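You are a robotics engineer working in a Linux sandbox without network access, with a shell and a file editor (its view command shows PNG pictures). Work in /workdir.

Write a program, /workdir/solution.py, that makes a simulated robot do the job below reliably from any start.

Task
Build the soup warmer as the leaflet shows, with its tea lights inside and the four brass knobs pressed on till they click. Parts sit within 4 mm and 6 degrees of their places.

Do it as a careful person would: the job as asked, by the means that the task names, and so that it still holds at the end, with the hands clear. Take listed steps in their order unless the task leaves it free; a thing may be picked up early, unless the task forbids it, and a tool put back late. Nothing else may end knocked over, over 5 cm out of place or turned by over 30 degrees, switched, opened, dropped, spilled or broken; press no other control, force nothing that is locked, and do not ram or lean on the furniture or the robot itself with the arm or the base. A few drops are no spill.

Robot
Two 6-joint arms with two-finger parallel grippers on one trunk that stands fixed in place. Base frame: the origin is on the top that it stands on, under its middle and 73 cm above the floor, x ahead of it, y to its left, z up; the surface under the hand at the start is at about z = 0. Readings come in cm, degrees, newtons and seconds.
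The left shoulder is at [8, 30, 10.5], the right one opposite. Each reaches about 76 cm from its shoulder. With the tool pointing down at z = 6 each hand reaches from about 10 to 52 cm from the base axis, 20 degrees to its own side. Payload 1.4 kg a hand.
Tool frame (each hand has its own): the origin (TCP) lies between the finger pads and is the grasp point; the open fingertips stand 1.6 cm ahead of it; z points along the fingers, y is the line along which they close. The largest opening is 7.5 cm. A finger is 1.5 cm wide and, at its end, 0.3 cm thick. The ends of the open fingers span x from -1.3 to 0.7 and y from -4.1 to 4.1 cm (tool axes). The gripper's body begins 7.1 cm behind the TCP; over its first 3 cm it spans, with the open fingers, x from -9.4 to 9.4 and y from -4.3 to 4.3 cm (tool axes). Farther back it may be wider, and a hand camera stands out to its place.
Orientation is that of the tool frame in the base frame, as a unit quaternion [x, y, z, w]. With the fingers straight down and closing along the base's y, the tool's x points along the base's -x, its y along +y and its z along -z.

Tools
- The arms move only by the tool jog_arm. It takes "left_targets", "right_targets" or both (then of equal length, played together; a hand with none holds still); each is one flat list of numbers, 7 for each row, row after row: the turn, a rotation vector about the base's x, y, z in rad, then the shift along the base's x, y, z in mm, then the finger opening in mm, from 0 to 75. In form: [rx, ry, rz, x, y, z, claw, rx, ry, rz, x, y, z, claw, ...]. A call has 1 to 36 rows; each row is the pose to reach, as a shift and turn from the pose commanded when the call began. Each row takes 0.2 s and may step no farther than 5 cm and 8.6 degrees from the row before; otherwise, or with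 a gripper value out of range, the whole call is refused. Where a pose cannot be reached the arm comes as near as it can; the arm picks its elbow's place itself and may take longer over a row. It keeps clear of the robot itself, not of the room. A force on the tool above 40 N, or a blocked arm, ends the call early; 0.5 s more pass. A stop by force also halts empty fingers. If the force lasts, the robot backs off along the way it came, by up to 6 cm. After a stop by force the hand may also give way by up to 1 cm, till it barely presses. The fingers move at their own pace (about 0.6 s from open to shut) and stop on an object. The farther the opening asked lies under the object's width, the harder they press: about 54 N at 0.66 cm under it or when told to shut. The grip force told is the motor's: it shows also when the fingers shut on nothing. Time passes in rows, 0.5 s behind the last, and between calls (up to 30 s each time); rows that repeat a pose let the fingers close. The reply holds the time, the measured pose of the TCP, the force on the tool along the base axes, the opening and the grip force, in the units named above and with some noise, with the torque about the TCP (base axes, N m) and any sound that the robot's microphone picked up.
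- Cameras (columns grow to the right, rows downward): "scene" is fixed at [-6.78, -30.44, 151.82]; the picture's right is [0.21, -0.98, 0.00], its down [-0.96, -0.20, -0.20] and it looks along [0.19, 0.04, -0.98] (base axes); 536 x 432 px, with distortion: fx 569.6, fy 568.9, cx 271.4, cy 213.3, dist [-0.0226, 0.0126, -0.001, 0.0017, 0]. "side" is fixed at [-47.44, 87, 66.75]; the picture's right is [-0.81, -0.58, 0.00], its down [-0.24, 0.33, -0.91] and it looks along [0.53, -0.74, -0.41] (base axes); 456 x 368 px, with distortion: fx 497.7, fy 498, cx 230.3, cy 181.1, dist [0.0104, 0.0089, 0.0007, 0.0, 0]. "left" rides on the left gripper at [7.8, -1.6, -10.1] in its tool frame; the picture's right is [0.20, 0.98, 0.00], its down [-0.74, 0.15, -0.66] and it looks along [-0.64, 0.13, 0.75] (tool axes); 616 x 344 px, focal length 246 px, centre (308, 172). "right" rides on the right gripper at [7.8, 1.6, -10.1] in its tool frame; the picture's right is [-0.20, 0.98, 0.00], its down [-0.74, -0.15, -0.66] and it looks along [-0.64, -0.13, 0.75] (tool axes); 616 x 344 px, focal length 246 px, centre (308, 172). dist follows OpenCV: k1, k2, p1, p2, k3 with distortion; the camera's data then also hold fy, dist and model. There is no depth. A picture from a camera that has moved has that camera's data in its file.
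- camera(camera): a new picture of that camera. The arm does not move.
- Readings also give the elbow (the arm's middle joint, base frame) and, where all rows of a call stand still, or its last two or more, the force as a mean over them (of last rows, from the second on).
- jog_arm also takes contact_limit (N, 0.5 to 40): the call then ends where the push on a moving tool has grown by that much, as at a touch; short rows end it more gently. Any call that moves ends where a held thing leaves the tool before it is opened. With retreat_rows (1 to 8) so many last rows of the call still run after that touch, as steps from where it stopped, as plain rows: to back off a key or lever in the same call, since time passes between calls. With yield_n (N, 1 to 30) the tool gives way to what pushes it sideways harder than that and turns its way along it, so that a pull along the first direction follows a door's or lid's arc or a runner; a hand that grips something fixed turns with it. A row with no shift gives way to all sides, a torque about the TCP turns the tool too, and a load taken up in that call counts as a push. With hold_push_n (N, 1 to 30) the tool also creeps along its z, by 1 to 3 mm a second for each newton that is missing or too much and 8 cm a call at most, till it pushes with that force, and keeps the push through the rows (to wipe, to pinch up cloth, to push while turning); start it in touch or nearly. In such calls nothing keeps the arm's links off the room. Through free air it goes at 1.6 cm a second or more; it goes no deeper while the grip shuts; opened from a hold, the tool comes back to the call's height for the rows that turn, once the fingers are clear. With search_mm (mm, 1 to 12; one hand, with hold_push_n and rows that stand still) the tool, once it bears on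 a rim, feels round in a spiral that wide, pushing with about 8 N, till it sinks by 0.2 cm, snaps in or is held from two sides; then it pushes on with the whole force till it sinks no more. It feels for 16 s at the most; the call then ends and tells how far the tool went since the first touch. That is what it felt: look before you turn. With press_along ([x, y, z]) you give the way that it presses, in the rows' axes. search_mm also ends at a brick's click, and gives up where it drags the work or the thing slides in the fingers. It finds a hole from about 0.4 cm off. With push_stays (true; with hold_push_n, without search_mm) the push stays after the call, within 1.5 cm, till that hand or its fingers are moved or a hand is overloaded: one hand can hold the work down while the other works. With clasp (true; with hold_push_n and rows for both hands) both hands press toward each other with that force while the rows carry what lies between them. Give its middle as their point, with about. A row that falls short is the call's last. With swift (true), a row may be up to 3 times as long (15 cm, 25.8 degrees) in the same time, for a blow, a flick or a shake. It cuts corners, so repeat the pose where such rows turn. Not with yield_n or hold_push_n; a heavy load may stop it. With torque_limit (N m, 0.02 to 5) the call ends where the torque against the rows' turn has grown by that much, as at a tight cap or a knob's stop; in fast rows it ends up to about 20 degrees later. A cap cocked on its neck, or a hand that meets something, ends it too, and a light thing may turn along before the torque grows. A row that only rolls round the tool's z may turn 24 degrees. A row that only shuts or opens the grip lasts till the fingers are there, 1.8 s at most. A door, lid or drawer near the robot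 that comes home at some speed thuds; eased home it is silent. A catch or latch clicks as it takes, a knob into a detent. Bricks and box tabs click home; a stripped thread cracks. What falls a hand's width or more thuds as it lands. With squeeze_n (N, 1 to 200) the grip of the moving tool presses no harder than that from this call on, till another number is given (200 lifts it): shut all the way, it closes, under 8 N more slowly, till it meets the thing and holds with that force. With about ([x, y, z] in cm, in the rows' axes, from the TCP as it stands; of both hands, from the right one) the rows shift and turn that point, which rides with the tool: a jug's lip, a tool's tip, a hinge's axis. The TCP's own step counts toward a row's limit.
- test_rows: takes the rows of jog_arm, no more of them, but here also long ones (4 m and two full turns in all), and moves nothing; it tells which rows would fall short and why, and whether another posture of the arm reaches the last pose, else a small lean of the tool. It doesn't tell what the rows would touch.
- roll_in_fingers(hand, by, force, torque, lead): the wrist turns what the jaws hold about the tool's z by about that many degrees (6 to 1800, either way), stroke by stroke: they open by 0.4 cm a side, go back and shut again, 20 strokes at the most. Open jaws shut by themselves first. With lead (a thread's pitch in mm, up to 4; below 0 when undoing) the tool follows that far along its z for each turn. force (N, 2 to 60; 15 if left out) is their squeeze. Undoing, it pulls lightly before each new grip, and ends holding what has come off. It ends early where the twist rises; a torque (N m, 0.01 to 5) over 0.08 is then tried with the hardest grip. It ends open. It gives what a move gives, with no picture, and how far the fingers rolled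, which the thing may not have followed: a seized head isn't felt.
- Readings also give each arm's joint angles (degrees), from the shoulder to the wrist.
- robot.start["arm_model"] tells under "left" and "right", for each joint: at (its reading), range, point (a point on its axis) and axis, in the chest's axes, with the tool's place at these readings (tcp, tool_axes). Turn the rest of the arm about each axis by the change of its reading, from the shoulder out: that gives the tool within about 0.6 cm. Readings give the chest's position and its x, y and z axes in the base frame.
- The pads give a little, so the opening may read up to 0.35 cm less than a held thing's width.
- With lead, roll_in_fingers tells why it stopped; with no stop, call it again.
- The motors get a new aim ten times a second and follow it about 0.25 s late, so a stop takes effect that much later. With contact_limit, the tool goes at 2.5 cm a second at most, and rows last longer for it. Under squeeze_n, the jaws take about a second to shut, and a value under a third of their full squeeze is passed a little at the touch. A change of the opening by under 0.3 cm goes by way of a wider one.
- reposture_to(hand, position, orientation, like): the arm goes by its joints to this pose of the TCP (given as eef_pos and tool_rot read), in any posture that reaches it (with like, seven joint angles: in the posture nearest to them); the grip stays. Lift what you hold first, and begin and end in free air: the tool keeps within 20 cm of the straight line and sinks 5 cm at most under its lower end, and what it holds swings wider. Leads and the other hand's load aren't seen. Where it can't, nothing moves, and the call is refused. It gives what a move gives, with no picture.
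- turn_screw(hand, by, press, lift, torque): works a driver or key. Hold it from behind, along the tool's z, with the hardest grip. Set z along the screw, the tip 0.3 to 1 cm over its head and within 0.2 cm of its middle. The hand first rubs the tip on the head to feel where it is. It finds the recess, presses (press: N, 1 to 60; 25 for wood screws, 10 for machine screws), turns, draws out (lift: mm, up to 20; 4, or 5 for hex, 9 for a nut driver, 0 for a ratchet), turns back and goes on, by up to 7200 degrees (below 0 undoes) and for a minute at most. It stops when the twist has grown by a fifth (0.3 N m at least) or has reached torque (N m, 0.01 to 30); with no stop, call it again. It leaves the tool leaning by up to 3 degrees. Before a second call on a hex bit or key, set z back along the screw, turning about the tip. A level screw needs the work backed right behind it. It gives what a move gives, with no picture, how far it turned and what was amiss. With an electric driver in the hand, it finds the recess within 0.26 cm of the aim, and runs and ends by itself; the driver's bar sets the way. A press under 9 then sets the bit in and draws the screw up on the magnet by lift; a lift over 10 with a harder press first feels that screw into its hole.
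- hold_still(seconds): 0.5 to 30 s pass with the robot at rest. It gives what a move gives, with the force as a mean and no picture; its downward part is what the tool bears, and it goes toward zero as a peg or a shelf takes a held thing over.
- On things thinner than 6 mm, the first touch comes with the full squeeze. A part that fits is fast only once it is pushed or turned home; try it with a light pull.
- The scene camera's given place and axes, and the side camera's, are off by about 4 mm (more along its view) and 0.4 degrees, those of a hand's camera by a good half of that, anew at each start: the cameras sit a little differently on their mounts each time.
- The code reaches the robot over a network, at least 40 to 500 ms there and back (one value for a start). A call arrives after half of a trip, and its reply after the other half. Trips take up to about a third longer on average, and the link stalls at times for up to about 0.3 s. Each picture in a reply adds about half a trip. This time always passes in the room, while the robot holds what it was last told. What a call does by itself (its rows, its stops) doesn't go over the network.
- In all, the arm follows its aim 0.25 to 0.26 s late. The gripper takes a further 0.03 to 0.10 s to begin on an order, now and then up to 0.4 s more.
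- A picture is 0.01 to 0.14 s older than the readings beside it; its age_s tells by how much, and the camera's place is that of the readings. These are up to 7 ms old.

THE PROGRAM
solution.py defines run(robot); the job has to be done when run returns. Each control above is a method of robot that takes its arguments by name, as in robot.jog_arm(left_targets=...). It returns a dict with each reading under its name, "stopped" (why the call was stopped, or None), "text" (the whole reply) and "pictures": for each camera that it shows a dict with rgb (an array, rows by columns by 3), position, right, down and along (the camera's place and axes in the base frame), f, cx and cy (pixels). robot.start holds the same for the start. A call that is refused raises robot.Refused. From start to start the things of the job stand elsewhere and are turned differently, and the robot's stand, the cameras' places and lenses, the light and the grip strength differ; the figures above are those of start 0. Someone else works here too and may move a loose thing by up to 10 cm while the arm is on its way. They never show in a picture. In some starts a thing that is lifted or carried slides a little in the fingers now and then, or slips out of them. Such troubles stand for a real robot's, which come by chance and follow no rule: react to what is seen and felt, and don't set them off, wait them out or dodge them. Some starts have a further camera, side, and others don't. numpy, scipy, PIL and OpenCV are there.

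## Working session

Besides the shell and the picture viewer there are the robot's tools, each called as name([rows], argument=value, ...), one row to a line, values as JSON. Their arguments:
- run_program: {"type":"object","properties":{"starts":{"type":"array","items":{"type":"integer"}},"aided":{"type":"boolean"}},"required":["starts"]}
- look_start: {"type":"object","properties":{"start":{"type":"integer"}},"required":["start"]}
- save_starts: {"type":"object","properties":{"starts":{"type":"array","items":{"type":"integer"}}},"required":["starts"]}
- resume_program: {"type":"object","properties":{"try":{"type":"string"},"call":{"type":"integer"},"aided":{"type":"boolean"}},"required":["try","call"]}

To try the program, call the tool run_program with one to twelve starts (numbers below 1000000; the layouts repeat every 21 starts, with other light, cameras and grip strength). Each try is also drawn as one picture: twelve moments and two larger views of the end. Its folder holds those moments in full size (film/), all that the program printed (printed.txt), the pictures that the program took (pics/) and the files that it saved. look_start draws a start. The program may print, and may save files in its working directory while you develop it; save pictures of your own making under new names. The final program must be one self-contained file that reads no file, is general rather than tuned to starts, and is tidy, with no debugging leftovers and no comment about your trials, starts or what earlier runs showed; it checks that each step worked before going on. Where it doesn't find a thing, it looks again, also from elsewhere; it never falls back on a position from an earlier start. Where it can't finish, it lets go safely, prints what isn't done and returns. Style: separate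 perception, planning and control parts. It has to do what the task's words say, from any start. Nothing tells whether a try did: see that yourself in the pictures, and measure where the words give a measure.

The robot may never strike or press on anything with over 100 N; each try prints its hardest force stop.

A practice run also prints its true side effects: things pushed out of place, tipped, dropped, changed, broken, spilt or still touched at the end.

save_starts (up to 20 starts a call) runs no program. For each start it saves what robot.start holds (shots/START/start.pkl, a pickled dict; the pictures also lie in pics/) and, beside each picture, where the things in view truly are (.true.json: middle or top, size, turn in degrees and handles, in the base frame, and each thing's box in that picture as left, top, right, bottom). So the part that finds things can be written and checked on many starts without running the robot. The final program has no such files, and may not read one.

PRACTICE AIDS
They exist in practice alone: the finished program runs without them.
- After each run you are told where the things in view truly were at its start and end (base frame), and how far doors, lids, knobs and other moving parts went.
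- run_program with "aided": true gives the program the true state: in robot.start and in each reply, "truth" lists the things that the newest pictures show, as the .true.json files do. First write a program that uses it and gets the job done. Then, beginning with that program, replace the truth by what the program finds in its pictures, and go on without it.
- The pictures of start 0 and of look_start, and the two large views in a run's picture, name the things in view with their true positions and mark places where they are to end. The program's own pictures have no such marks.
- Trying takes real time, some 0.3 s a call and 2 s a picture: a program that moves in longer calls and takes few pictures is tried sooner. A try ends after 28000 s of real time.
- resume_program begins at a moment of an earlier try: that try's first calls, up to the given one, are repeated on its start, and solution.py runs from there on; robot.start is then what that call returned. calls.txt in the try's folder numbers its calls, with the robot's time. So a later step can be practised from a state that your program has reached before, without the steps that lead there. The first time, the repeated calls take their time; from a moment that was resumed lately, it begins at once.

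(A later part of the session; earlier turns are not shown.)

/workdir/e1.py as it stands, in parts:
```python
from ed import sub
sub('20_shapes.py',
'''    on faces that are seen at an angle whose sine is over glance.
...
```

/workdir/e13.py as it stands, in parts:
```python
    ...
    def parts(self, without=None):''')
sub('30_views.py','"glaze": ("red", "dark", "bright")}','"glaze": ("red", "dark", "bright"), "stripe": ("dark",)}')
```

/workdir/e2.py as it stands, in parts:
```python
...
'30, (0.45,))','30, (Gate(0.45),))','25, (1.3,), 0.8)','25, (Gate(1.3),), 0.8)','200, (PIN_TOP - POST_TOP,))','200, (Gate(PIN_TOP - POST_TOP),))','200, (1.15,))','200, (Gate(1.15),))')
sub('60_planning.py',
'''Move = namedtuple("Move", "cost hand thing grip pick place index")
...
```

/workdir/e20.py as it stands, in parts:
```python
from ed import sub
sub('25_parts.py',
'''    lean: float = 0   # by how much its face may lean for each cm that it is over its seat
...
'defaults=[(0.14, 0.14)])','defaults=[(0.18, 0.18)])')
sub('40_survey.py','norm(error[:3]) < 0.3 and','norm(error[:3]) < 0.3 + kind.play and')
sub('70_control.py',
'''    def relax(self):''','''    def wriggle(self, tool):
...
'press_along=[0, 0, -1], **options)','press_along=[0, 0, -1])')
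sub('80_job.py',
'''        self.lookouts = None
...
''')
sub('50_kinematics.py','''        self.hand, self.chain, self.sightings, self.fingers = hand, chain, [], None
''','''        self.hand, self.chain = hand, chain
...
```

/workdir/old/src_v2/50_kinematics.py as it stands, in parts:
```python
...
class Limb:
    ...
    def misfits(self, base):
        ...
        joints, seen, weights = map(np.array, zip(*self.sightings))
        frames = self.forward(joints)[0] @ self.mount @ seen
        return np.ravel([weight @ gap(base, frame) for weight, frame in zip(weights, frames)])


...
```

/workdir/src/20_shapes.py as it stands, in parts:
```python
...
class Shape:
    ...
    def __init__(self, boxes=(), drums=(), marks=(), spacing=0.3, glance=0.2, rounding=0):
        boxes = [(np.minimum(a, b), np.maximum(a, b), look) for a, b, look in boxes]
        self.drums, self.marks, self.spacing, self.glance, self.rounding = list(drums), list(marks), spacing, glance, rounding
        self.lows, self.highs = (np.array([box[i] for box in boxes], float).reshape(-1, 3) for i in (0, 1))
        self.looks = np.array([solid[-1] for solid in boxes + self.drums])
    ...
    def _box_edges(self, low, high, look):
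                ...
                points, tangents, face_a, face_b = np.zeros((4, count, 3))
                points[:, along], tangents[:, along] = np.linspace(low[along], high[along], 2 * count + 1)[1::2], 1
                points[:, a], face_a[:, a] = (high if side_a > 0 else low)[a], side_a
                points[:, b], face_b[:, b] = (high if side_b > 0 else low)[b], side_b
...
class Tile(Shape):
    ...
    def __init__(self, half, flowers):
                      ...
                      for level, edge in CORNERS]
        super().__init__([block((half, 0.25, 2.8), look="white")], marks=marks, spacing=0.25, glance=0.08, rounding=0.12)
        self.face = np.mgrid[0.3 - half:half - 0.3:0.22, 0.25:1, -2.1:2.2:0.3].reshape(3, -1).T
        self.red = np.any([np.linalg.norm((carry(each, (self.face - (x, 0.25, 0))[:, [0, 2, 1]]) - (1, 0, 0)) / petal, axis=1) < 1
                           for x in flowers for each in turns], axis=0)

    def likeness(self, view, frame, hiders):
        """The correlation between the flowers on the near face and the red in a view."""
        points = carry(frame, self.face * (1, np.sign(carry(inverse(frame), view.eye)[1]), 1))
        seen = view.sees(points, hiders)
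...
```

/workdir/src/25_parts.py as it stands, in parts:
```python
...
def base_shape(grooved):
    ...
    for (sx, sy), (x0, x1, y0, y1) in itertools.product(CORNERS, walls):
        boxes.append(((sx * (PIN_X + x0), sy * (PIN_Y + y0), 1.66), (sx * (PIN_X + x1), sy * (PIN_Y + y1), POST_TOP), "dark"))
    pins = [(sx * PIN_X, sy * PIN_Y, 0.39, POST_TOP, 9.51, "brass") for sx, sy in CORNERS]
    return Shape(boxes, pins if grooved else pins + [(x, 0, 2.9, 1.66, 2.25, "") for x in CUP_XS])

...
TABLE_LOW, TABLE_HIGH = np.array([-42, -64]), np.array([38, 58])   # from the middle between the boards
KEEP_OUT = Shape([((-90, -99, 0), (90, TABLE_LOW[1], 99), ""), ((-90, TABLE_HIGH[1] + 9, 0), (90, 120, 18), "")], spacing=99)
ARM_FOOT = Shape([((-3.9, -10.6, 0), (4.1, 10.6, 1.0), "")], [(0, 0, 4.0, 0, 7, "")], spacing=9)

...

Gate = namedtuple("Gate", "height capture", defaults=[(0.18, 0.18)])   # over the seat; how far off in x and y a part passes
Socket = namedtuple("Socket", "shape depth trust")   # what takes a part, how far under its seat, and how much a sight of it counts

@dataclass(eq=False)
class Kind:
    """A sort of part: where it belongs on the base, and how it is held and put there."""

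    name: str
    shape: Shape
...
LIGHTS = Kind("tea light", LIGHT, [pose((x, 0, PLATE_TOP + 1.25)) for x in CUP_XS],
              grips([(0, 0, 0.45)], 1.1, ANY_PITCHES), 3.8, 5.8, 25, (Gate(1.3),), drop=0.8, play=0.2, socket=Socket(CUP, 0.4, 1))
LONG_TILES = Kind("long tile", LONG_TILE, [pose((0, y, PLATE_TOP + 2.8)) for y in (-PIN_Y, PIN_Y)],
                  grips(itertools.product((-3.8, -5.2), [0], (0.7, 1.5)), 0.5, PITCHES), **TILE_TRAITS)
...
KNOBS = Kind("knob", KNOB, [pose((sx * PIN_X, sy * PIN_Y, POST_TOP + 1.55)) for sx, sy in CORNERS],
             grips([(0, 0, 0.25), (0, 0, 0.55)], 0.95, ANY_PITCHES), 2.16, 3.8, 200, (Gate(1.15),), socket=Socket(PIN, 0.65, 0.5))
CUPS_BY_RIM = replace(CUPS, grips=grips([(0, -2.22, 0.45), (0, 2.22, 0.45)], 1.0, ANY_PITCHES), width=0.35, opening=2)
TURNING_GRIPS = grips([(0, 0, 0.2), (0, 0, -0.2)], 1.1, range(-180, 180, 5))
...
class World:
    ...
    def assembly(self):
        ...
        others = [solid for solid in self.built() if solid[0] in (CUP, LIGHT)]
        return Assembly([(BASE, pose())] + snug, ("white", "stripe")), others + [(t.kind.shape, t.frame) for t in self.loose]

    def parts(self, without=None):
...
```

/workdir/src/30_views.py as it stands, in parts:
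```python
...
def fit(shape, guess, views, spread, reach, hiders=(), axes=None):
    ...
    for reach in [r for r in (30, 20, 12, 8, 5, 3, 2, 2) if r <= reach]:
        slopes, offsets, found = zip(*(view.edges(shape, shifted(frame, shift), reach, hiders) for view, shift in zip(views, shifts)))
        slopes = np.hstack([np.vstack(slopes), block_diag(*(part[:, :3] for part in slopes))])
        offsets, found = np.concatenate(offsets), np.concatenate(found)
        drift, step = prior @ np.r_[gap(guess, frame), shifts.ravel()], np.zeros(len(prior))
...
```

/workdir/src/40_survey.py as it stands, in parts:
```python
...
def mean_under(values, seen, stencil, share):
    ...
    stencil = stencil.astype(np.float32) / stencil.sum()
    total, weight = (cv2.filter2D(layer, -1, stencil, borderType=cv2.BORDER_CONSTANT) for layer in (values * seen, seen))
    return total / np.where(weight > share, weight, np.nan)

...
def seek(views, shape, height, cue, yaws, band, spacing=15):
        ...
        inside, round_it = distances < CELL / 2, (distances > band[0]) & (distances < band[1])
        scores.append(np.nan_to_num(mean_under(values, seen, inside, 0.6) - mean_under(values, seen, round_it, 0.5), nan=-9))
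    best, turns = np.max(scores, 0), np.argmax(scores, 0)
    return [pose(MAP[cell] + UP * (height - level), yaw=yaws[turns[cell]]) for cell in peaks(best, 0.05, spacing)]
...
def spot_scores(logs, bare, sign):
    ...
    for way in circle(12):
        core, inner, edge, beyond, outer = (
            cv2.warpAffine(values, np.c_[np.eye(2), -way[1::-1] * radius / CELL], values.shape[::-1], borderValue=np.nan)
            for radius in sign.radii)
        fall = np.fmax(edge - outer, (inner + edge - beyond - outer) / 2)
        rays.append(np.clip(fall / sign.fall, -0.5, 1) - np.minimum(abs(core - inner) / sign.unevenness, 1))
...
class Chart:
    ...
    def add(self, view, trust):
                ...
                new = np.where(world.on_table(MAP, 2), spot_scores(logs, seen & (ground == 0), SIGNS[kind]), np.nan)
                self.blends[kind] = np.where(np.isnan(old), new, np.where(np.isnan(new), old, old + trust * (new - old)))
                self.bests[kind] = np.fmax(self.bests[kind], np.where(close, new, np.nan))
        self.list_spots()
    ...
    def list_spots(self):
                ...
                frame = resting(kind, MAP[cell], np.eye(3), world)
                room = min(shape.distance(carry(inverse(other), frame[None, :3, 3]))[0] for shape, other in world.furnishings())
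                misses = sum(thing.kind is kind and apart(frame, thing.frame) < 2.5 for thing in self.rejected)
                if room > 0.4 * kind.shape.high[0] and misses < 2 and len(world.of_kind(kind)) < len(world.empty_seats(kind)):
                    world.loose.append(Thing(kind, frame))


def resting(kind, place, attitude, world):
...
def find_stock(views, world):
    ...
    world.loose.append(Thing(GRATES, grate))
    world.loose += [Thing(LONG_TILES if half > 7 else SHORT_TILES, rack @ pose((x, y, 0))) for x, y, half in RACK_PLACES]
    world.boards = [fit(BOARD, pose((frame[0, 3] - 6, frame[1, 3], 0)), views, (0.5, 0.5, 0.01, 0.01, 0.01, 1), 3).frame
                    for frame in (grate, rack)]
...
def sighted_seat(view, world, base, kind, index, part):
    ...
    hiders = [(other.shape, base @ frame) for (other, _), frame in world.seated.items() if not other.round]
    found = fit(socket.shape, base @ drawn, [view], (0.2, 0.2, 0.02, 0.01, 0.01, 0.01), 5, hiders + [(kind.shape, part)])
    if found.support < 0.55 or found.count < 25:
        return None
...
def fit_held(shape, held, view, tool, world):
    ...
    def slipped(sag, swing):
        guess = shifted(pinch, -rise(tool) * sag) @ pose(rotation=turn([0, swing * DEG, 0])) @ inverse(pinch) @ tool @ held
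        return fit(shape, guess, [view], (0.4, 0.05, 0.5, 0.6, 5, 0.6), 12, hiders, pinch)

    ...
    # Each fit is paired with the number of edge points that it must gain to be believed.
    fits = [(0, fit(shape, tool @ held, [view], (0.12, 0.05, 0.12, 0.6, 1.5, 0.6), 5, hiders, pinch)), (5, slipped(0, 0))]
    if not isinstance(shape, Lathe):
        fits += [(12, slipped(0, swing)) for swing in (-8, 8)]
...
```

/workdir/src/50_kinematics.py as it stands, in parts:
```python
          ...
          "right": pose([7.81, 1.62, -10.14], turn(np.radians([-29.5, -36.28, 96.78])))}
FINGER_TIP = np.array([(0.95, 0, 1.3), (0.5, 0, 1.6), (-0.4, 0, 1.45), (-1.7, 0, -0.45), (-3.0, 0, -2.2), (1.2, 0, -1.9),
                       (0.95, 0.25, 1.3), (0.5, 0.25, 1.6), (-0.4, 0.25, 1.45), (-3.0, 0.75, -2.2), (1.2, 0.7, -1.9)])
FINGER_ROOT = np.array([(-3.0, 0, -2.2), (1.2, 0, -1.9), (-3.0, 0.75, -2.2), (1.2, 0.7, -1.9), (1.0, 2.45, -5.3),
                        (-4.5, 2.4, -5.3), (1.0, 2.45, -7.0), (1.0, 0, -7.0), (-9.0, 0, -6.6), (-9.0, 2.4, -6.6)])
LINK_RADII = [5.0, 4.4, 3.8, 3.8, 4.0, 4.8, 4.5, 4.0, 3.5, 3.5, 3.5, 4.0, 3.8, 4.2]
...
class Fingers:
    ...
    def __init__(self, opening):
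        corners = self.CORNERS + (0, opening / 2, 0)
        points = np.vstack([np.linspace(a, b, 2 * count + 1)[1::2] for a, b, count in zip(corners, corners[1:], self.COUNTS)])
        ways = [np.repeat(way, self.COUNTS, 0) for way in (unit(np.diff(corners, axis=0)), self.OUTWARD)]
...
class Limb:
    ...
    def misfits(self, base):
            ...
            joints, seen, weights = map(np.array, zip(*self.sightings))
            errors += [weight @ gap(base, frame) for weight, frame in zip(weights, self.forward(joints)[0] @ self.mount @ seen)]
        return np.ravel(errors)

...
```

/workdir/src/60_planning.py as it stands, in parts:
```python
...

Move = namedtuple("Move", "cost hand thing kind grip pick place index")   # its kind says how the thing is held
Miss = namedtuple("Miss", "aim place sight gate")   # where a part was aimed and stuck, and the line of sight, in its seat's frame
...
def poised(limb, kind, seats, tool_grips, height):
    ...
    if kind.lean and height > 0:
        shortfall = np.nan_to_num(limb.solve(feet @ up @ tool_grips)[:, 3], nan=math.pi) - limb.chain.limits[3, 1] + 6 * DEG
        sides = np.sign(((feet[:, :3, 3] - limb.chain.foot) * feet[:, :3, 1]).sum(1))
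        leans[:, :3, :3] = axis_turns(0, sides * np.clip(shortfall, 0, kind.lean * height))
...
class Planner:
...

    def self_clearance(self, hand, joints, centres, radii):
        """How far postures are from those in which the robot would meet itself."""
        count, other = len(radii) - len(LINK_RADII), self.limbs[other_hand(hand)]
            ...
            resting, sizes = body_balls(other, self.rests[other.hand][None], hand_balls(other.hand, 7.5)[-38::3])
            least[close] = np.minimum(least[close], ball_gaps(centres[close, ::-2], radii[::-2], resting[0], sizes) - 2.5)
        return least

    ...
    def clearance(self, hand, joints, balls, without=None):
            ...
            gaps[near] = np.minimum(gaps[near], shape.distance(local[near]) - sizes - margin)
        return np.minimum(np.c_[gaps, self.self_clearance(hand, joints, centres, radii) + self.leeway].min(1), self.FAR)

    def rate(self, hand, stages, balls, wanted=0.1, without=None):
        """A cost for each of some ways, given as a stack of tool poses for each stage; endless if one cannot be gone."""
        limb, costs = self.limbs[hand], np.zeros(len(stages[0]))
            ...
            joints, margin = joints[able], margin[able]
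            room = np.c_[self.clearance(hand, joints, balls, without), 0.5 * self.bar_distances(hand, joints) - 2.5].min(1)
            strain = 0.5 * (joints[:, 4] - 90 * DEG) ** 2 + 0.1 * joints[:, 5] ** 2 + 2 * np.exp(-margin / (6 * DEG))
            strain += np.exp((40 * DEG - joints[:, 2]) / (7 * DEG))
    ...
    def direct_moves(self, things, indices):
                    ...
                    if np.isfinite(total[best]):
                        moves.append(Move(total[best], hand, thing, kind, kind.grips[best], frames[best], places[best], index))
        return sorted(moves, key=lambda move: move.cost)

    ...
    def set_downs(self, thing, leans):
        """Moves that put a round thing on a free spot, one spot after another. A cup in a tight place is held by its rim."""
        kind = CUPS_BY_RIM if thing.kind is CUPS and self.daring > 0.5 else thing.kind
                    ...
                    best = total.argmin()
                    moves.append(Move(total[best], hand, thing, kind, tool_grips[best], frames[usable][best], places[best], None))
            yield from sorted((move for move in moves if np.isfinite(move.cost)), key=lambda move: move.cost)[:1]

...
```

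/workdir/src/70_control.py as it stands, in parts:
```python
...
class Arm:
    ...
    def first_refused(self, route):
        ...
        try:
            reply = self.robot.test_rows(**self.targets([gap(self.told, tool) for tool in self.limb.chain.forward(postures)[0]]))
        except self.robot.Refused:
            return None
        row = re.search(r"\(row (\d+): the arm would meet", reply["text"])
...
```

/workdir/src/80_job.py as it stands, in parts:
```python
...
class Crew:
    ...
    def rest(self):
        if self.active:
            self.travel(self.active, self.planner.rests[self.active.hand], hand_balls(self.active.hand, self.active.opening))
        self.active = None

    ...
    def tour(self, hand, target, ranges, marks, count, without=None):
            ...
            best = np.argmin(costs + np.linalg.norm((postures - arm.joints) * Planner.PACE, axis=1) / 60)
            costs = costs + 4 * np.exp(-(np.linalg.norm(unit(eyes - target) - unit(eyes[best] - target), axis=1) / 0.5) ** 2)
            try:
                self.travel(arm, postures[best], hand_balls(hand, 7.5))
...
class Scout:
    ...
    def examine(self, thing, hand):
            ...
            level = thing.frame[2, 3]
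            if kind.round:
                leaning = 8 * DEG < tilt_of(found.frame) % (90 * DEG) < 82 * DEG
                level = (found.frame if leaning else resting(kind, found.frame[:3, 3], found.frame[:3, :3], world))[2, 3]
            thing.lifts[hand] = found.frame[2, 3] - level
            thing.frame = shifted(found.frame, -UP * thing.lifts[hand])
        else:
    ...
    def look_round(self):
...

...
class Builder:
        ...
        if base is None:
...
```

```bash
cd /workdir && rm -rf old/src_030 && cp -r src old/src_030 && cat > e_wrap.py <<'EOF'
from ed import sub
sub('20_shapes.py',
"""        self.drums, self.marks, self.spacing, self.glance, self.rounding = list(drums), list(marks), spacing, glance, rounding
""","""        self.drums, self.marks = list(drums), list(marks)
        self.spacing, self.glance, self.rounding = spacing, glance, rounding
""",
"""        super().__init__([block((half, 0.25, 2.8), look="white")], marks=marks, spacing=0.25, glance=0.08, rounding=0.12)
""","""        slab = block((half, 0.25, 2.8), look="white")
        super().__init__([slab], marks=marks, spacing=0.25, glance=0.08, rounding=0.12)
""",
("        self.red = np.any([","\n\n    def likeness"),
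"""        in_petals = [(carry(each, (self.face - (x, 0.25, 0))[:, [0, 2, 1]]) - (1, 0, 0)) / petal
                     for x in flowers for each in turns]
        self.red = (np.linalg.norm(in_petals, axis=2) < 1).any(0)""")
sub('25_parts.py',
"""        boxes.append(((sx * (PIN_X + x0), sy * (PIN_Y + y0), 1.66), (sx * (PIN_X + x1), sy * (PIN_Y + y1), POST_TOP), "dark"))
""","""        boxes.append(((sx * (PIN_X + x0), sy * (PIN_Y + y0), 1.66),
                      (sx * (PIN_X + x1), sy * (PIN_Y + y1), POST_TOP), "dark"))
""",
"""(90, 120, 18), "")], spacing=99)""","""(90, 120, 18), "")],
                 spacing=99)""",
('Gate = namedtuple','\n\n\n@dataclass(eq=False)\nclass Kind'),
'''# A height over the seat at which a part can catch, and how far off in x and y it may be and still pass.
Gate = namedtuple("Gate", "height capture", defaults=[(0.18, 0.18)])
# What takes a part, how far it lies under the part's seat, and how much a sight of it counts.
Socket = namedtuple("Socket", "shape depth trust")''',
"""3.8, 5.8, 25, (Gate(1.3),), drop=0.8,""","""3.8, 5.8, 25, (Gate(1.3),),
              drop=0.8,""",
"""2.16, 3.8, 200, (Gate(1.15),), socket""","""2.16, 3.8, 200, (Gate(1.15),),
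             socket""",
"""        return Assembly([(BASE, pose())] + snug, ("white", "stripe")), others + [(t.kind.shape, t.frame) for t in self.loose]
""","""        others += [(thing.kind.shape, thing.frame) for thing in self.loose]
        return Assembly([(BASE, pose())] + snug, ("white", "stripe")), others
""")
sub('30_views.py',
"""        slopes, offsets, found = zip(*(view.edges(shape, shifted(frame, shift), reach, hiders) for view, shift in zip(views, shifts)))
""","""        slopes, offsets, found = zip(*(view.edges(shape, shifted(frame, shift), reach, hiders)
                                       for view, shift in zip(views, shifts)))
""")
sub('40_survey.py',
"""borderType=cv2.BORDER_CONSTANT) for layer in (values * seen, seen))""","""borderType=cv2.BORDER_CONSTANT)
                     for layer in (values * seen, seen))""",
"""        scores.append(np.nan_to_num(mean_under(values, seen, inside, 0.6) - mean_under(values, seen, round_it, 0.5), nan=-9))
""","""        contrast = mean_under(values, seen, inside, 0.6) - mean_under(values, seen, round_it, 0.5)
        scores.append(np.nan_to_num(contrast, nan=-9))
""",
("""        core, inner, edge, beyond, outer = (""","""        fall = np.fmax"""),
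"""        shifts = [np.c_[np.eye(2), -way[1::-1] * radius / CELL] for radius in sign.radii]
        core, inner, edge, beyond, outer = (cv2.warpAffine(values, shift, values.shape[::-1], borderValue=np.nan)
                                            for shift in shifts)
""",
"""                self.blends[kind] = np.where(np.isnan(old), new, np.where(np.isnan(new), old, old + trust * (new - old)))
""","""                self.blends[kind] = np.where(np.isnan(old), new, old + trust * np.nan_to_num(new - old))
""",
("""                room = min(shape.distance(carry(inverse(other)""","""                    world.loose.append(Thing(kind, frame))"""),
"""                room = min(shape.distance(carry(inverse(other), frame[None, :3, 3]))[0]
                           for shape, other in world.furnishings())
                misses = sum(thing.kind is kind and apart(frame, thing.frame) < 2.5 for thing in self.rejected)
                wanted = len(world.of_kind(kind)) < len(world.empty_seats(kind))
                if wanted and room > 0.4 * kind.shape.high[0] and misses < 2:
""",
"""    world.loose += [Thing(LONG_TILES if half > 7 else SHORT_TILES, rack @ pose((x, y, 0))) for x, y, half in RACK_PLACES]
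""","""    for x, y, half in RACK_PLACES:
        world.loose.append(Thing(LONG_TILES if half > 7 else SHORT_TILES, rack @ pose((x, y, 0))))
""",
"""    found = fit(socket.shape, base @ drawn, [view], (0.2, 0.2, 0.02, 0.01, 0.01, 0.01), 5, hiders + [(kind.shape, part)])
""","""    hiders.append((kind.shape, part))
    found = fit(socket.shape, base @ drawn, [view], (0.2, 0.2, 0.02, 0.01, 0.01, 0.01), 5, hiders)
""",
"""        guess = shifted(pinch, -rise(tool) * sag) @ pose(rotation=turn([0, swing * DEG, 0])) @ inverse(pinch) @ tool @ held
        return fit(shape, guess, [view]""","""        slip = shifted(pinch, -rise(tool) * sag) @ pose(rotation=turn([0, swing * DEG, 0])) @ inverse(pinch)
        return fit(shape, slip @ tool @ held, [view]""",
"""5, hiders, pinch)), (5, slipped(0, 0))]""","""5, hiders, pinch)),
            (5, slipped(0, 0))]""")
sub('50_kinematics.py',
("FINGER_TIP = ","FINGER_ROOT = "),
"""FINGER_TIP = np.array([(0.95, 0, 1.3), (0.5, 0, 1.6), (-0.4, 0, 1.45), (-1.7, 0, -0.45), (-3.0, 0, -2.2),
                       (1.2, 0, -1.9), (0.95, 0.25, 1.3), (0.5, 0.25, 1.6), (-0.4, 0.25, 1.45), (-3.0, 0.75, -2.2),
                       (1.2, 0.7, -1.9)])
""",
"""2 * count + 1)[1::2] for a, b, count in zip(corners""","""2 * count + 1)[1::2]
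                            for a, b, count in zip(corners""",
"""            errors += [weight @ gap(base, frame) for weight, frame in zip(weights, self.forward(joints)[0] @ self.mount @ seen)]
""","""            frames = self.forward(joints)[0] @ self.mount @ seen
            errors += [weight @ gap(base, frame) for weight, frame in zip(weights, frames)]
""")
sub('60_planning.py',
('Move = namedtuple','\n\nHOVER'),
'''# One hand's taking a thing to a seat (index) or to a free spot (no index); the kind says how the thing is held.
Move = namedtuple("Move", "cost hand thing kind grip pick place index")
# Where a part was aimed, where it stuck, the line of sight to it, all in its seat's frame, and the gate that it met.
Miss = namedtuple("Miss", "aim place sight gate")''',
"""        shortfall = np.nan_to_num(limb.solve(feet @ up @ tool_grips)[:, 3], nan=math.pi) - limb.chain.limits[3, 1] + 6 * DEG
""","""        bends = np.nan_to_num(limb.solve(feet @ up @ tool_grips)[:, 3], nan=math.pi)
        shortfall = bends - limb.chain.limits[3, 1] + 6 * DEG
""",
"""            least[close] = np.minimum(least[close], ball_gaps(centres[close, ::-2], radii[::-2], resting[0], sizes) - 2.5)
""","""            gaps = ball_gaps(centres[close, ::-2], radii[::-2], resting[0], sizes)
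            least[close] = np.minimum(least[close], gaps - 2.5)
""",
'''"""A cost for each of some ways, given as a stack of tool poses for each stage; endless if one cannot be gone."""''',
'''"""A cost for each of some ways, given as a stack of tool poses for each stage; endless for a closed way."""''',
"""            room = np.c_[self.clearance(hand, joints, balls, without), 0.5 * self.bar_distances(hand, joints) - 2.5].min(1)
""","""            bars = 0.5 * self.bar_distances(hand, joints) - 2.5
            room = np.c_[self.clearance(hand, joints, balls, without), bars].min(1)
""",
"""                        moves.append(Move(total[best], hand, thing, kind, kind.grips[best], frames[best], places[best], index))
""","""                        grip, pick, place = kind.grips[best], frames[best], places[best]
                        moves.append(Move(total[best], hand, thing, kind, grip, pick, place, index))
""",
'''"""Moves that put a round thing on a free spot, one spot after another. A cup in a tight place is held by its rim."""''',
'''"""Moves that put a round thing on a free spot, spot after spot. A cup in a tight place is held by its rim."""''',
"""                    moves.append(Move(total[best], hand, thing, kind, tool_grips[best], frames[usable][best], places[best], None))
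""","""                    grip, pick, place = tool_grips[best], frames[usable][best], places[best]
                    moves.append(Move(total[best], hand, thing, kind, grip, pick, place, None))
""")
sub('70_control.py',
"""        try:
            reply = self.robot.test_rows(**self.targets([gap(self.told, tool) for tool in self.limb.chain.forward(postures)[0]]))
""","""        steps = [gap(self.told, tool) for tool in self.limb.chain.forward(postures)[0]]
        try:
            reply = self.robot.test_rows(**self.targets(steps))
""")
sub('80_job.py',
"""        if self.active:
            self.travel(self.active, self.planner.rests[self.active.hand], hand_balls(self.active.hand, self.active.opening))
""","""        arm = self.active
        if arm:
            self.travel(arm, self.planner.rests[arm.hand], hand_balls(arm.hand, arm.opening))
""",
"""            costs = costs + 4 * np.exp(-(np.linalg.norm(unit(eyes - target) - unit(eyes[best] - target), axis=1) / 0.5) ** 2)
""","""            novelty = np.linalg.norm(unit(eyes - target) - unit(eyes[best] - target), axis=1)
            costs = costs + 4 * np.exp(-(novelty / 0.5) ** 2)
""",
("""            if kind.round:
                leaning =""","""            thing.lifts[hand] = found"""),
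"""            if kind.round:
                leaning = 8 * DEG < tilt_of(found.frame) % (90 * DEG) < 82 * DEG
                grounded = resting(kind, found.frame[:3, 3], found.frame[:3, :3], world)
                level = (found.frame if leaning else grounded)[2, 3]
""",
"""            tours = (crew.tour(hand, target, (20, 14, 9), target + circle(6) * 4 + UP, 1) for hand in crew.hands_by_distance(target))
""","""            marks = target + circle(6) * 4 + UP
            tours = (crew.tour(hand, target, (20, 14, 9), marks, 1) for hand in crew.hands_by_distance(target))
""",
"""        self.crew.travel(arm, arm.limb.solve(hover)[0], hand_balls(arm.hand, kind.opening), arm.limb.solve(guess @ move.grip))
""","""        balls = hand_balls(arm.hand, kind.opening)
        self.crew.travel(arm, arm.limb.solve(hover)[0], balls, arm.limb.solve(guess @ move.grip))
""",
"""        base = refit_base(view, world, [(KNOB, world.base @ load.seat)] * (load.kind is KNOBS) + [(load.kind.shape, part)])
""","""        over_pin = [(KNOB, world.base @ load.seat)] if load.kind is KNOBS else []
        base = refit_base(view, world, over_pin + [(load.kind.shape, part)])
""",
"""        missing = [f"{len(builder.world.empty_seats(kind))} x {kind.name}" for kind in BUILD_ORDER if builder.world.empty_seats(kind)]
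        print(f"Not done, because {trouble}. Still to be fitted: {', '.join(missing)}.")
""","""        counts = {kind.name: len(builder.world.empty_seats(kind)) for kind in BUILD_ORDER}
        missing = ", ".join(f"{count} x {name}" for name, count in counts.items() if count)
        print(f"Not done, because {trouble}. Still to be fitted: {missing}.")
""")
EOF
python3 e_wrap.py && ./mk.sh && awk 'length>120{print FILENAME":"FNR":"$0}' src/*.py; python3 -m pyflakes --version; cat src/*.py > /tmp/all.py; python3 - <<'EOF'
import re,ast,collections
s=open('/tmp/all.py').read(); t=ast.parse(s)
names=collections.Counter(re.findall(r'[A-Za-z_]\w*',s))
d=set()
for n in ast.walk(t):
    if isinstance(n,(ast.FunctionDef,ast.ClassDef)): d.add(n.name)
    if isinstance(n,ast.Name) and isinstance(n.ctx,ast.Store): d.add(n.id)
    if isinstance(n,ast.Attribute) and isinstance(n.ctx,ast.Store): d.add(n.attr)
    if isinstance(n,ast.arg): d.add(n.arg)
    if isinstance(n,ast.alias): d.add(n.asname or n.name)
print([x for x in d if names[x]<2])
# unused locals / args
for f in ast.walk(t):
    if isinstance(f,ast.FunctionDef):
        st={n.id for n in ast.walk(f) if isinstance(n,ast.Name) and isinstance(n.ctx,ast.Store)}|{a.arg for a in f.args.args}
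        ld={n.id for n in ast.walk(f) if isinstance(n,ast.Name) and isinstance(n.ctx,ast.Load)}
        u=st-ld-{'_','self'}
        if u: print(f.name,u)
EOF
```

```text
src/60_planning.py:228:            costs[able] += self.rate(hand, stages(pairs[0][able], pairs[1][able]), hand_balls(hand, opening), without=without)
src/60_planning.py:318:        costs = self.rate(move.hand, [tools, raised(tools, HOVER)], hand_balls(move.hand, kind.opening), without=move.thing)
src/60_planning.py:333:            onward = self.detour(Thing(thing.kind, pointed(move.place, unit(move.place[:3, 2] * (1, 1, 0)))), indices, False)
[]
silhouette {'pixel_angle'}
outline {'pixel_angle', 'eye'}
self_clearance {'joints'}
python3.13: No module named pyflakes
```

```bash
cd /workdir && python3 - <<'EOF'
from ed import sub
sub('60_planning.py',
"""            costs[able] += self.rate(hand, stages(pairs[0][able], pairs[1][able]), hand_balls(hand, opening), without=without)
""","""            ways = stages(pairs[0][able], pairs[1][able])
            costs[able] += self.rate(hand, ways, hand_balls(hand, opening), without=without)
""",
"""        costs = self.rate(move.hand, [tools, raised(tools, HOVER)], hand_balls(move.hand, kind.opening), without=move.thing)
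""","""        balls = hand_balls(move.hand, kind.opening)
        costs = self.rate(move.hand, [tools, raised(tools, HOVER)], balls, without=move.thing)
""",
"""            onward = self.detour(Thing(thing.kind, pointed(move.place, unit(move.place[:3, 2] * (1, 1, 0)))), indices, False)
""","""            lying = Thing(thing.kind, pointed(move.place, unit(move.place[:3, 2] * (1, 1, 0))))
            onward = self.detour(lying, indices, may_lay=False)
""",
"def self_clearance(self, hand, joints, centres, radii):","def self_clearance(self, hand, centres, radii):",
"self.self_clearance(hand, joints, centres, radii)","self.self_clearance(hand, centres, radii)",
'"""How far postures are from those in which the robot would meet itself."""','"""How far an arm is from meeting the robot itself, given its balls in each of some postures."""')
EOF
./mk.sh && awk 'length>120{print FILENAME":"FNR":"$0}' src/*.py; cat t_true.py | head -30; ls runs | tail -3; ls *.py | tr '\n' ' '
```

```text
import pickle,sys
L=pickle.load(open(f'/workdir/runs/{sys.argv[1]}/log.pkl','rb')); last={}
# prints when things truly moved: t_true.py run name-part a b
for n in range(int(sys.argv[3]),min(int(sys.argv[4]),len(L['calls']))+1):
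    if L['calls'][n-1][0]=='camera':
        T=[(t['centre'],t['yaw'],t['tilt']) for t in L['calls'][n-1][2].get('truth',[]) if sys.argv[2] in t['name']]
        new=[t for t in T if str(t) not in last]
        if new: print(n,new)
        last.update({str(t):1 for t in T})
029_start78
029_start79
029_start83
calls.py chartdata.py dev.py devlayer.py devworld.py e1.py e10.py e11.py e12.py e13.py e14.py e2.py e20.py e3.py e4.py e5.py e6.py e7.py e8.py e9.py e_wrap.py ed.py grid.py mont.py show.py solution.py t_asm.py t_b1.py t_cache.py t_cal.py t_cal3.py t_col.py t_cup.py t_cup2.py t_exam.py t_exam2.py t_fing.py t_fing2.py t_fric.py t_fric2.py t_fric3.py t_h0.py t_h1.py t_h2.py t_h3.py t_held.py t_in.py t_joint.py t_k2.py t_kin.py t_kn.py t_knob.py t_knob2.py t_lay.py t_leaf.py t_miss.py t_moved.py t_mv.py t_mv2.py t_p1.py t_pick.py t_pin.py t_pin2.py t_pin3.py t_pin4.py t_plan.py t_plan2.py t_probe.py t_prof.py t_rect.py t_ref.py t_ref2.py t_ref3.py t_ref4.py t_ring.py t_round.py t_self.py t_self2.py t_self3.py t_self4.py t_slip.py t_spot.py t_srch.py t_survey.py t_sw2.py t_sw3.py t_sw4.py t_sw5.py t_sw6.py t_sw7.py t_swing.py t_tile.py t_tl.py t_tool.py t_true.py t_v.py t_where.py t_why.py t_why2.py t_wind.py t_wr.py t_x.py t_x2.py t_x3.py t_x4.py t_x5.py t_x6.py t_x7.py t_y1.py t_y2.py t_y3.py t_y4.py t_z1.py t_z2.py t_z3.py t_z4.py t_z5.py t_z6.py tab.py 
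```

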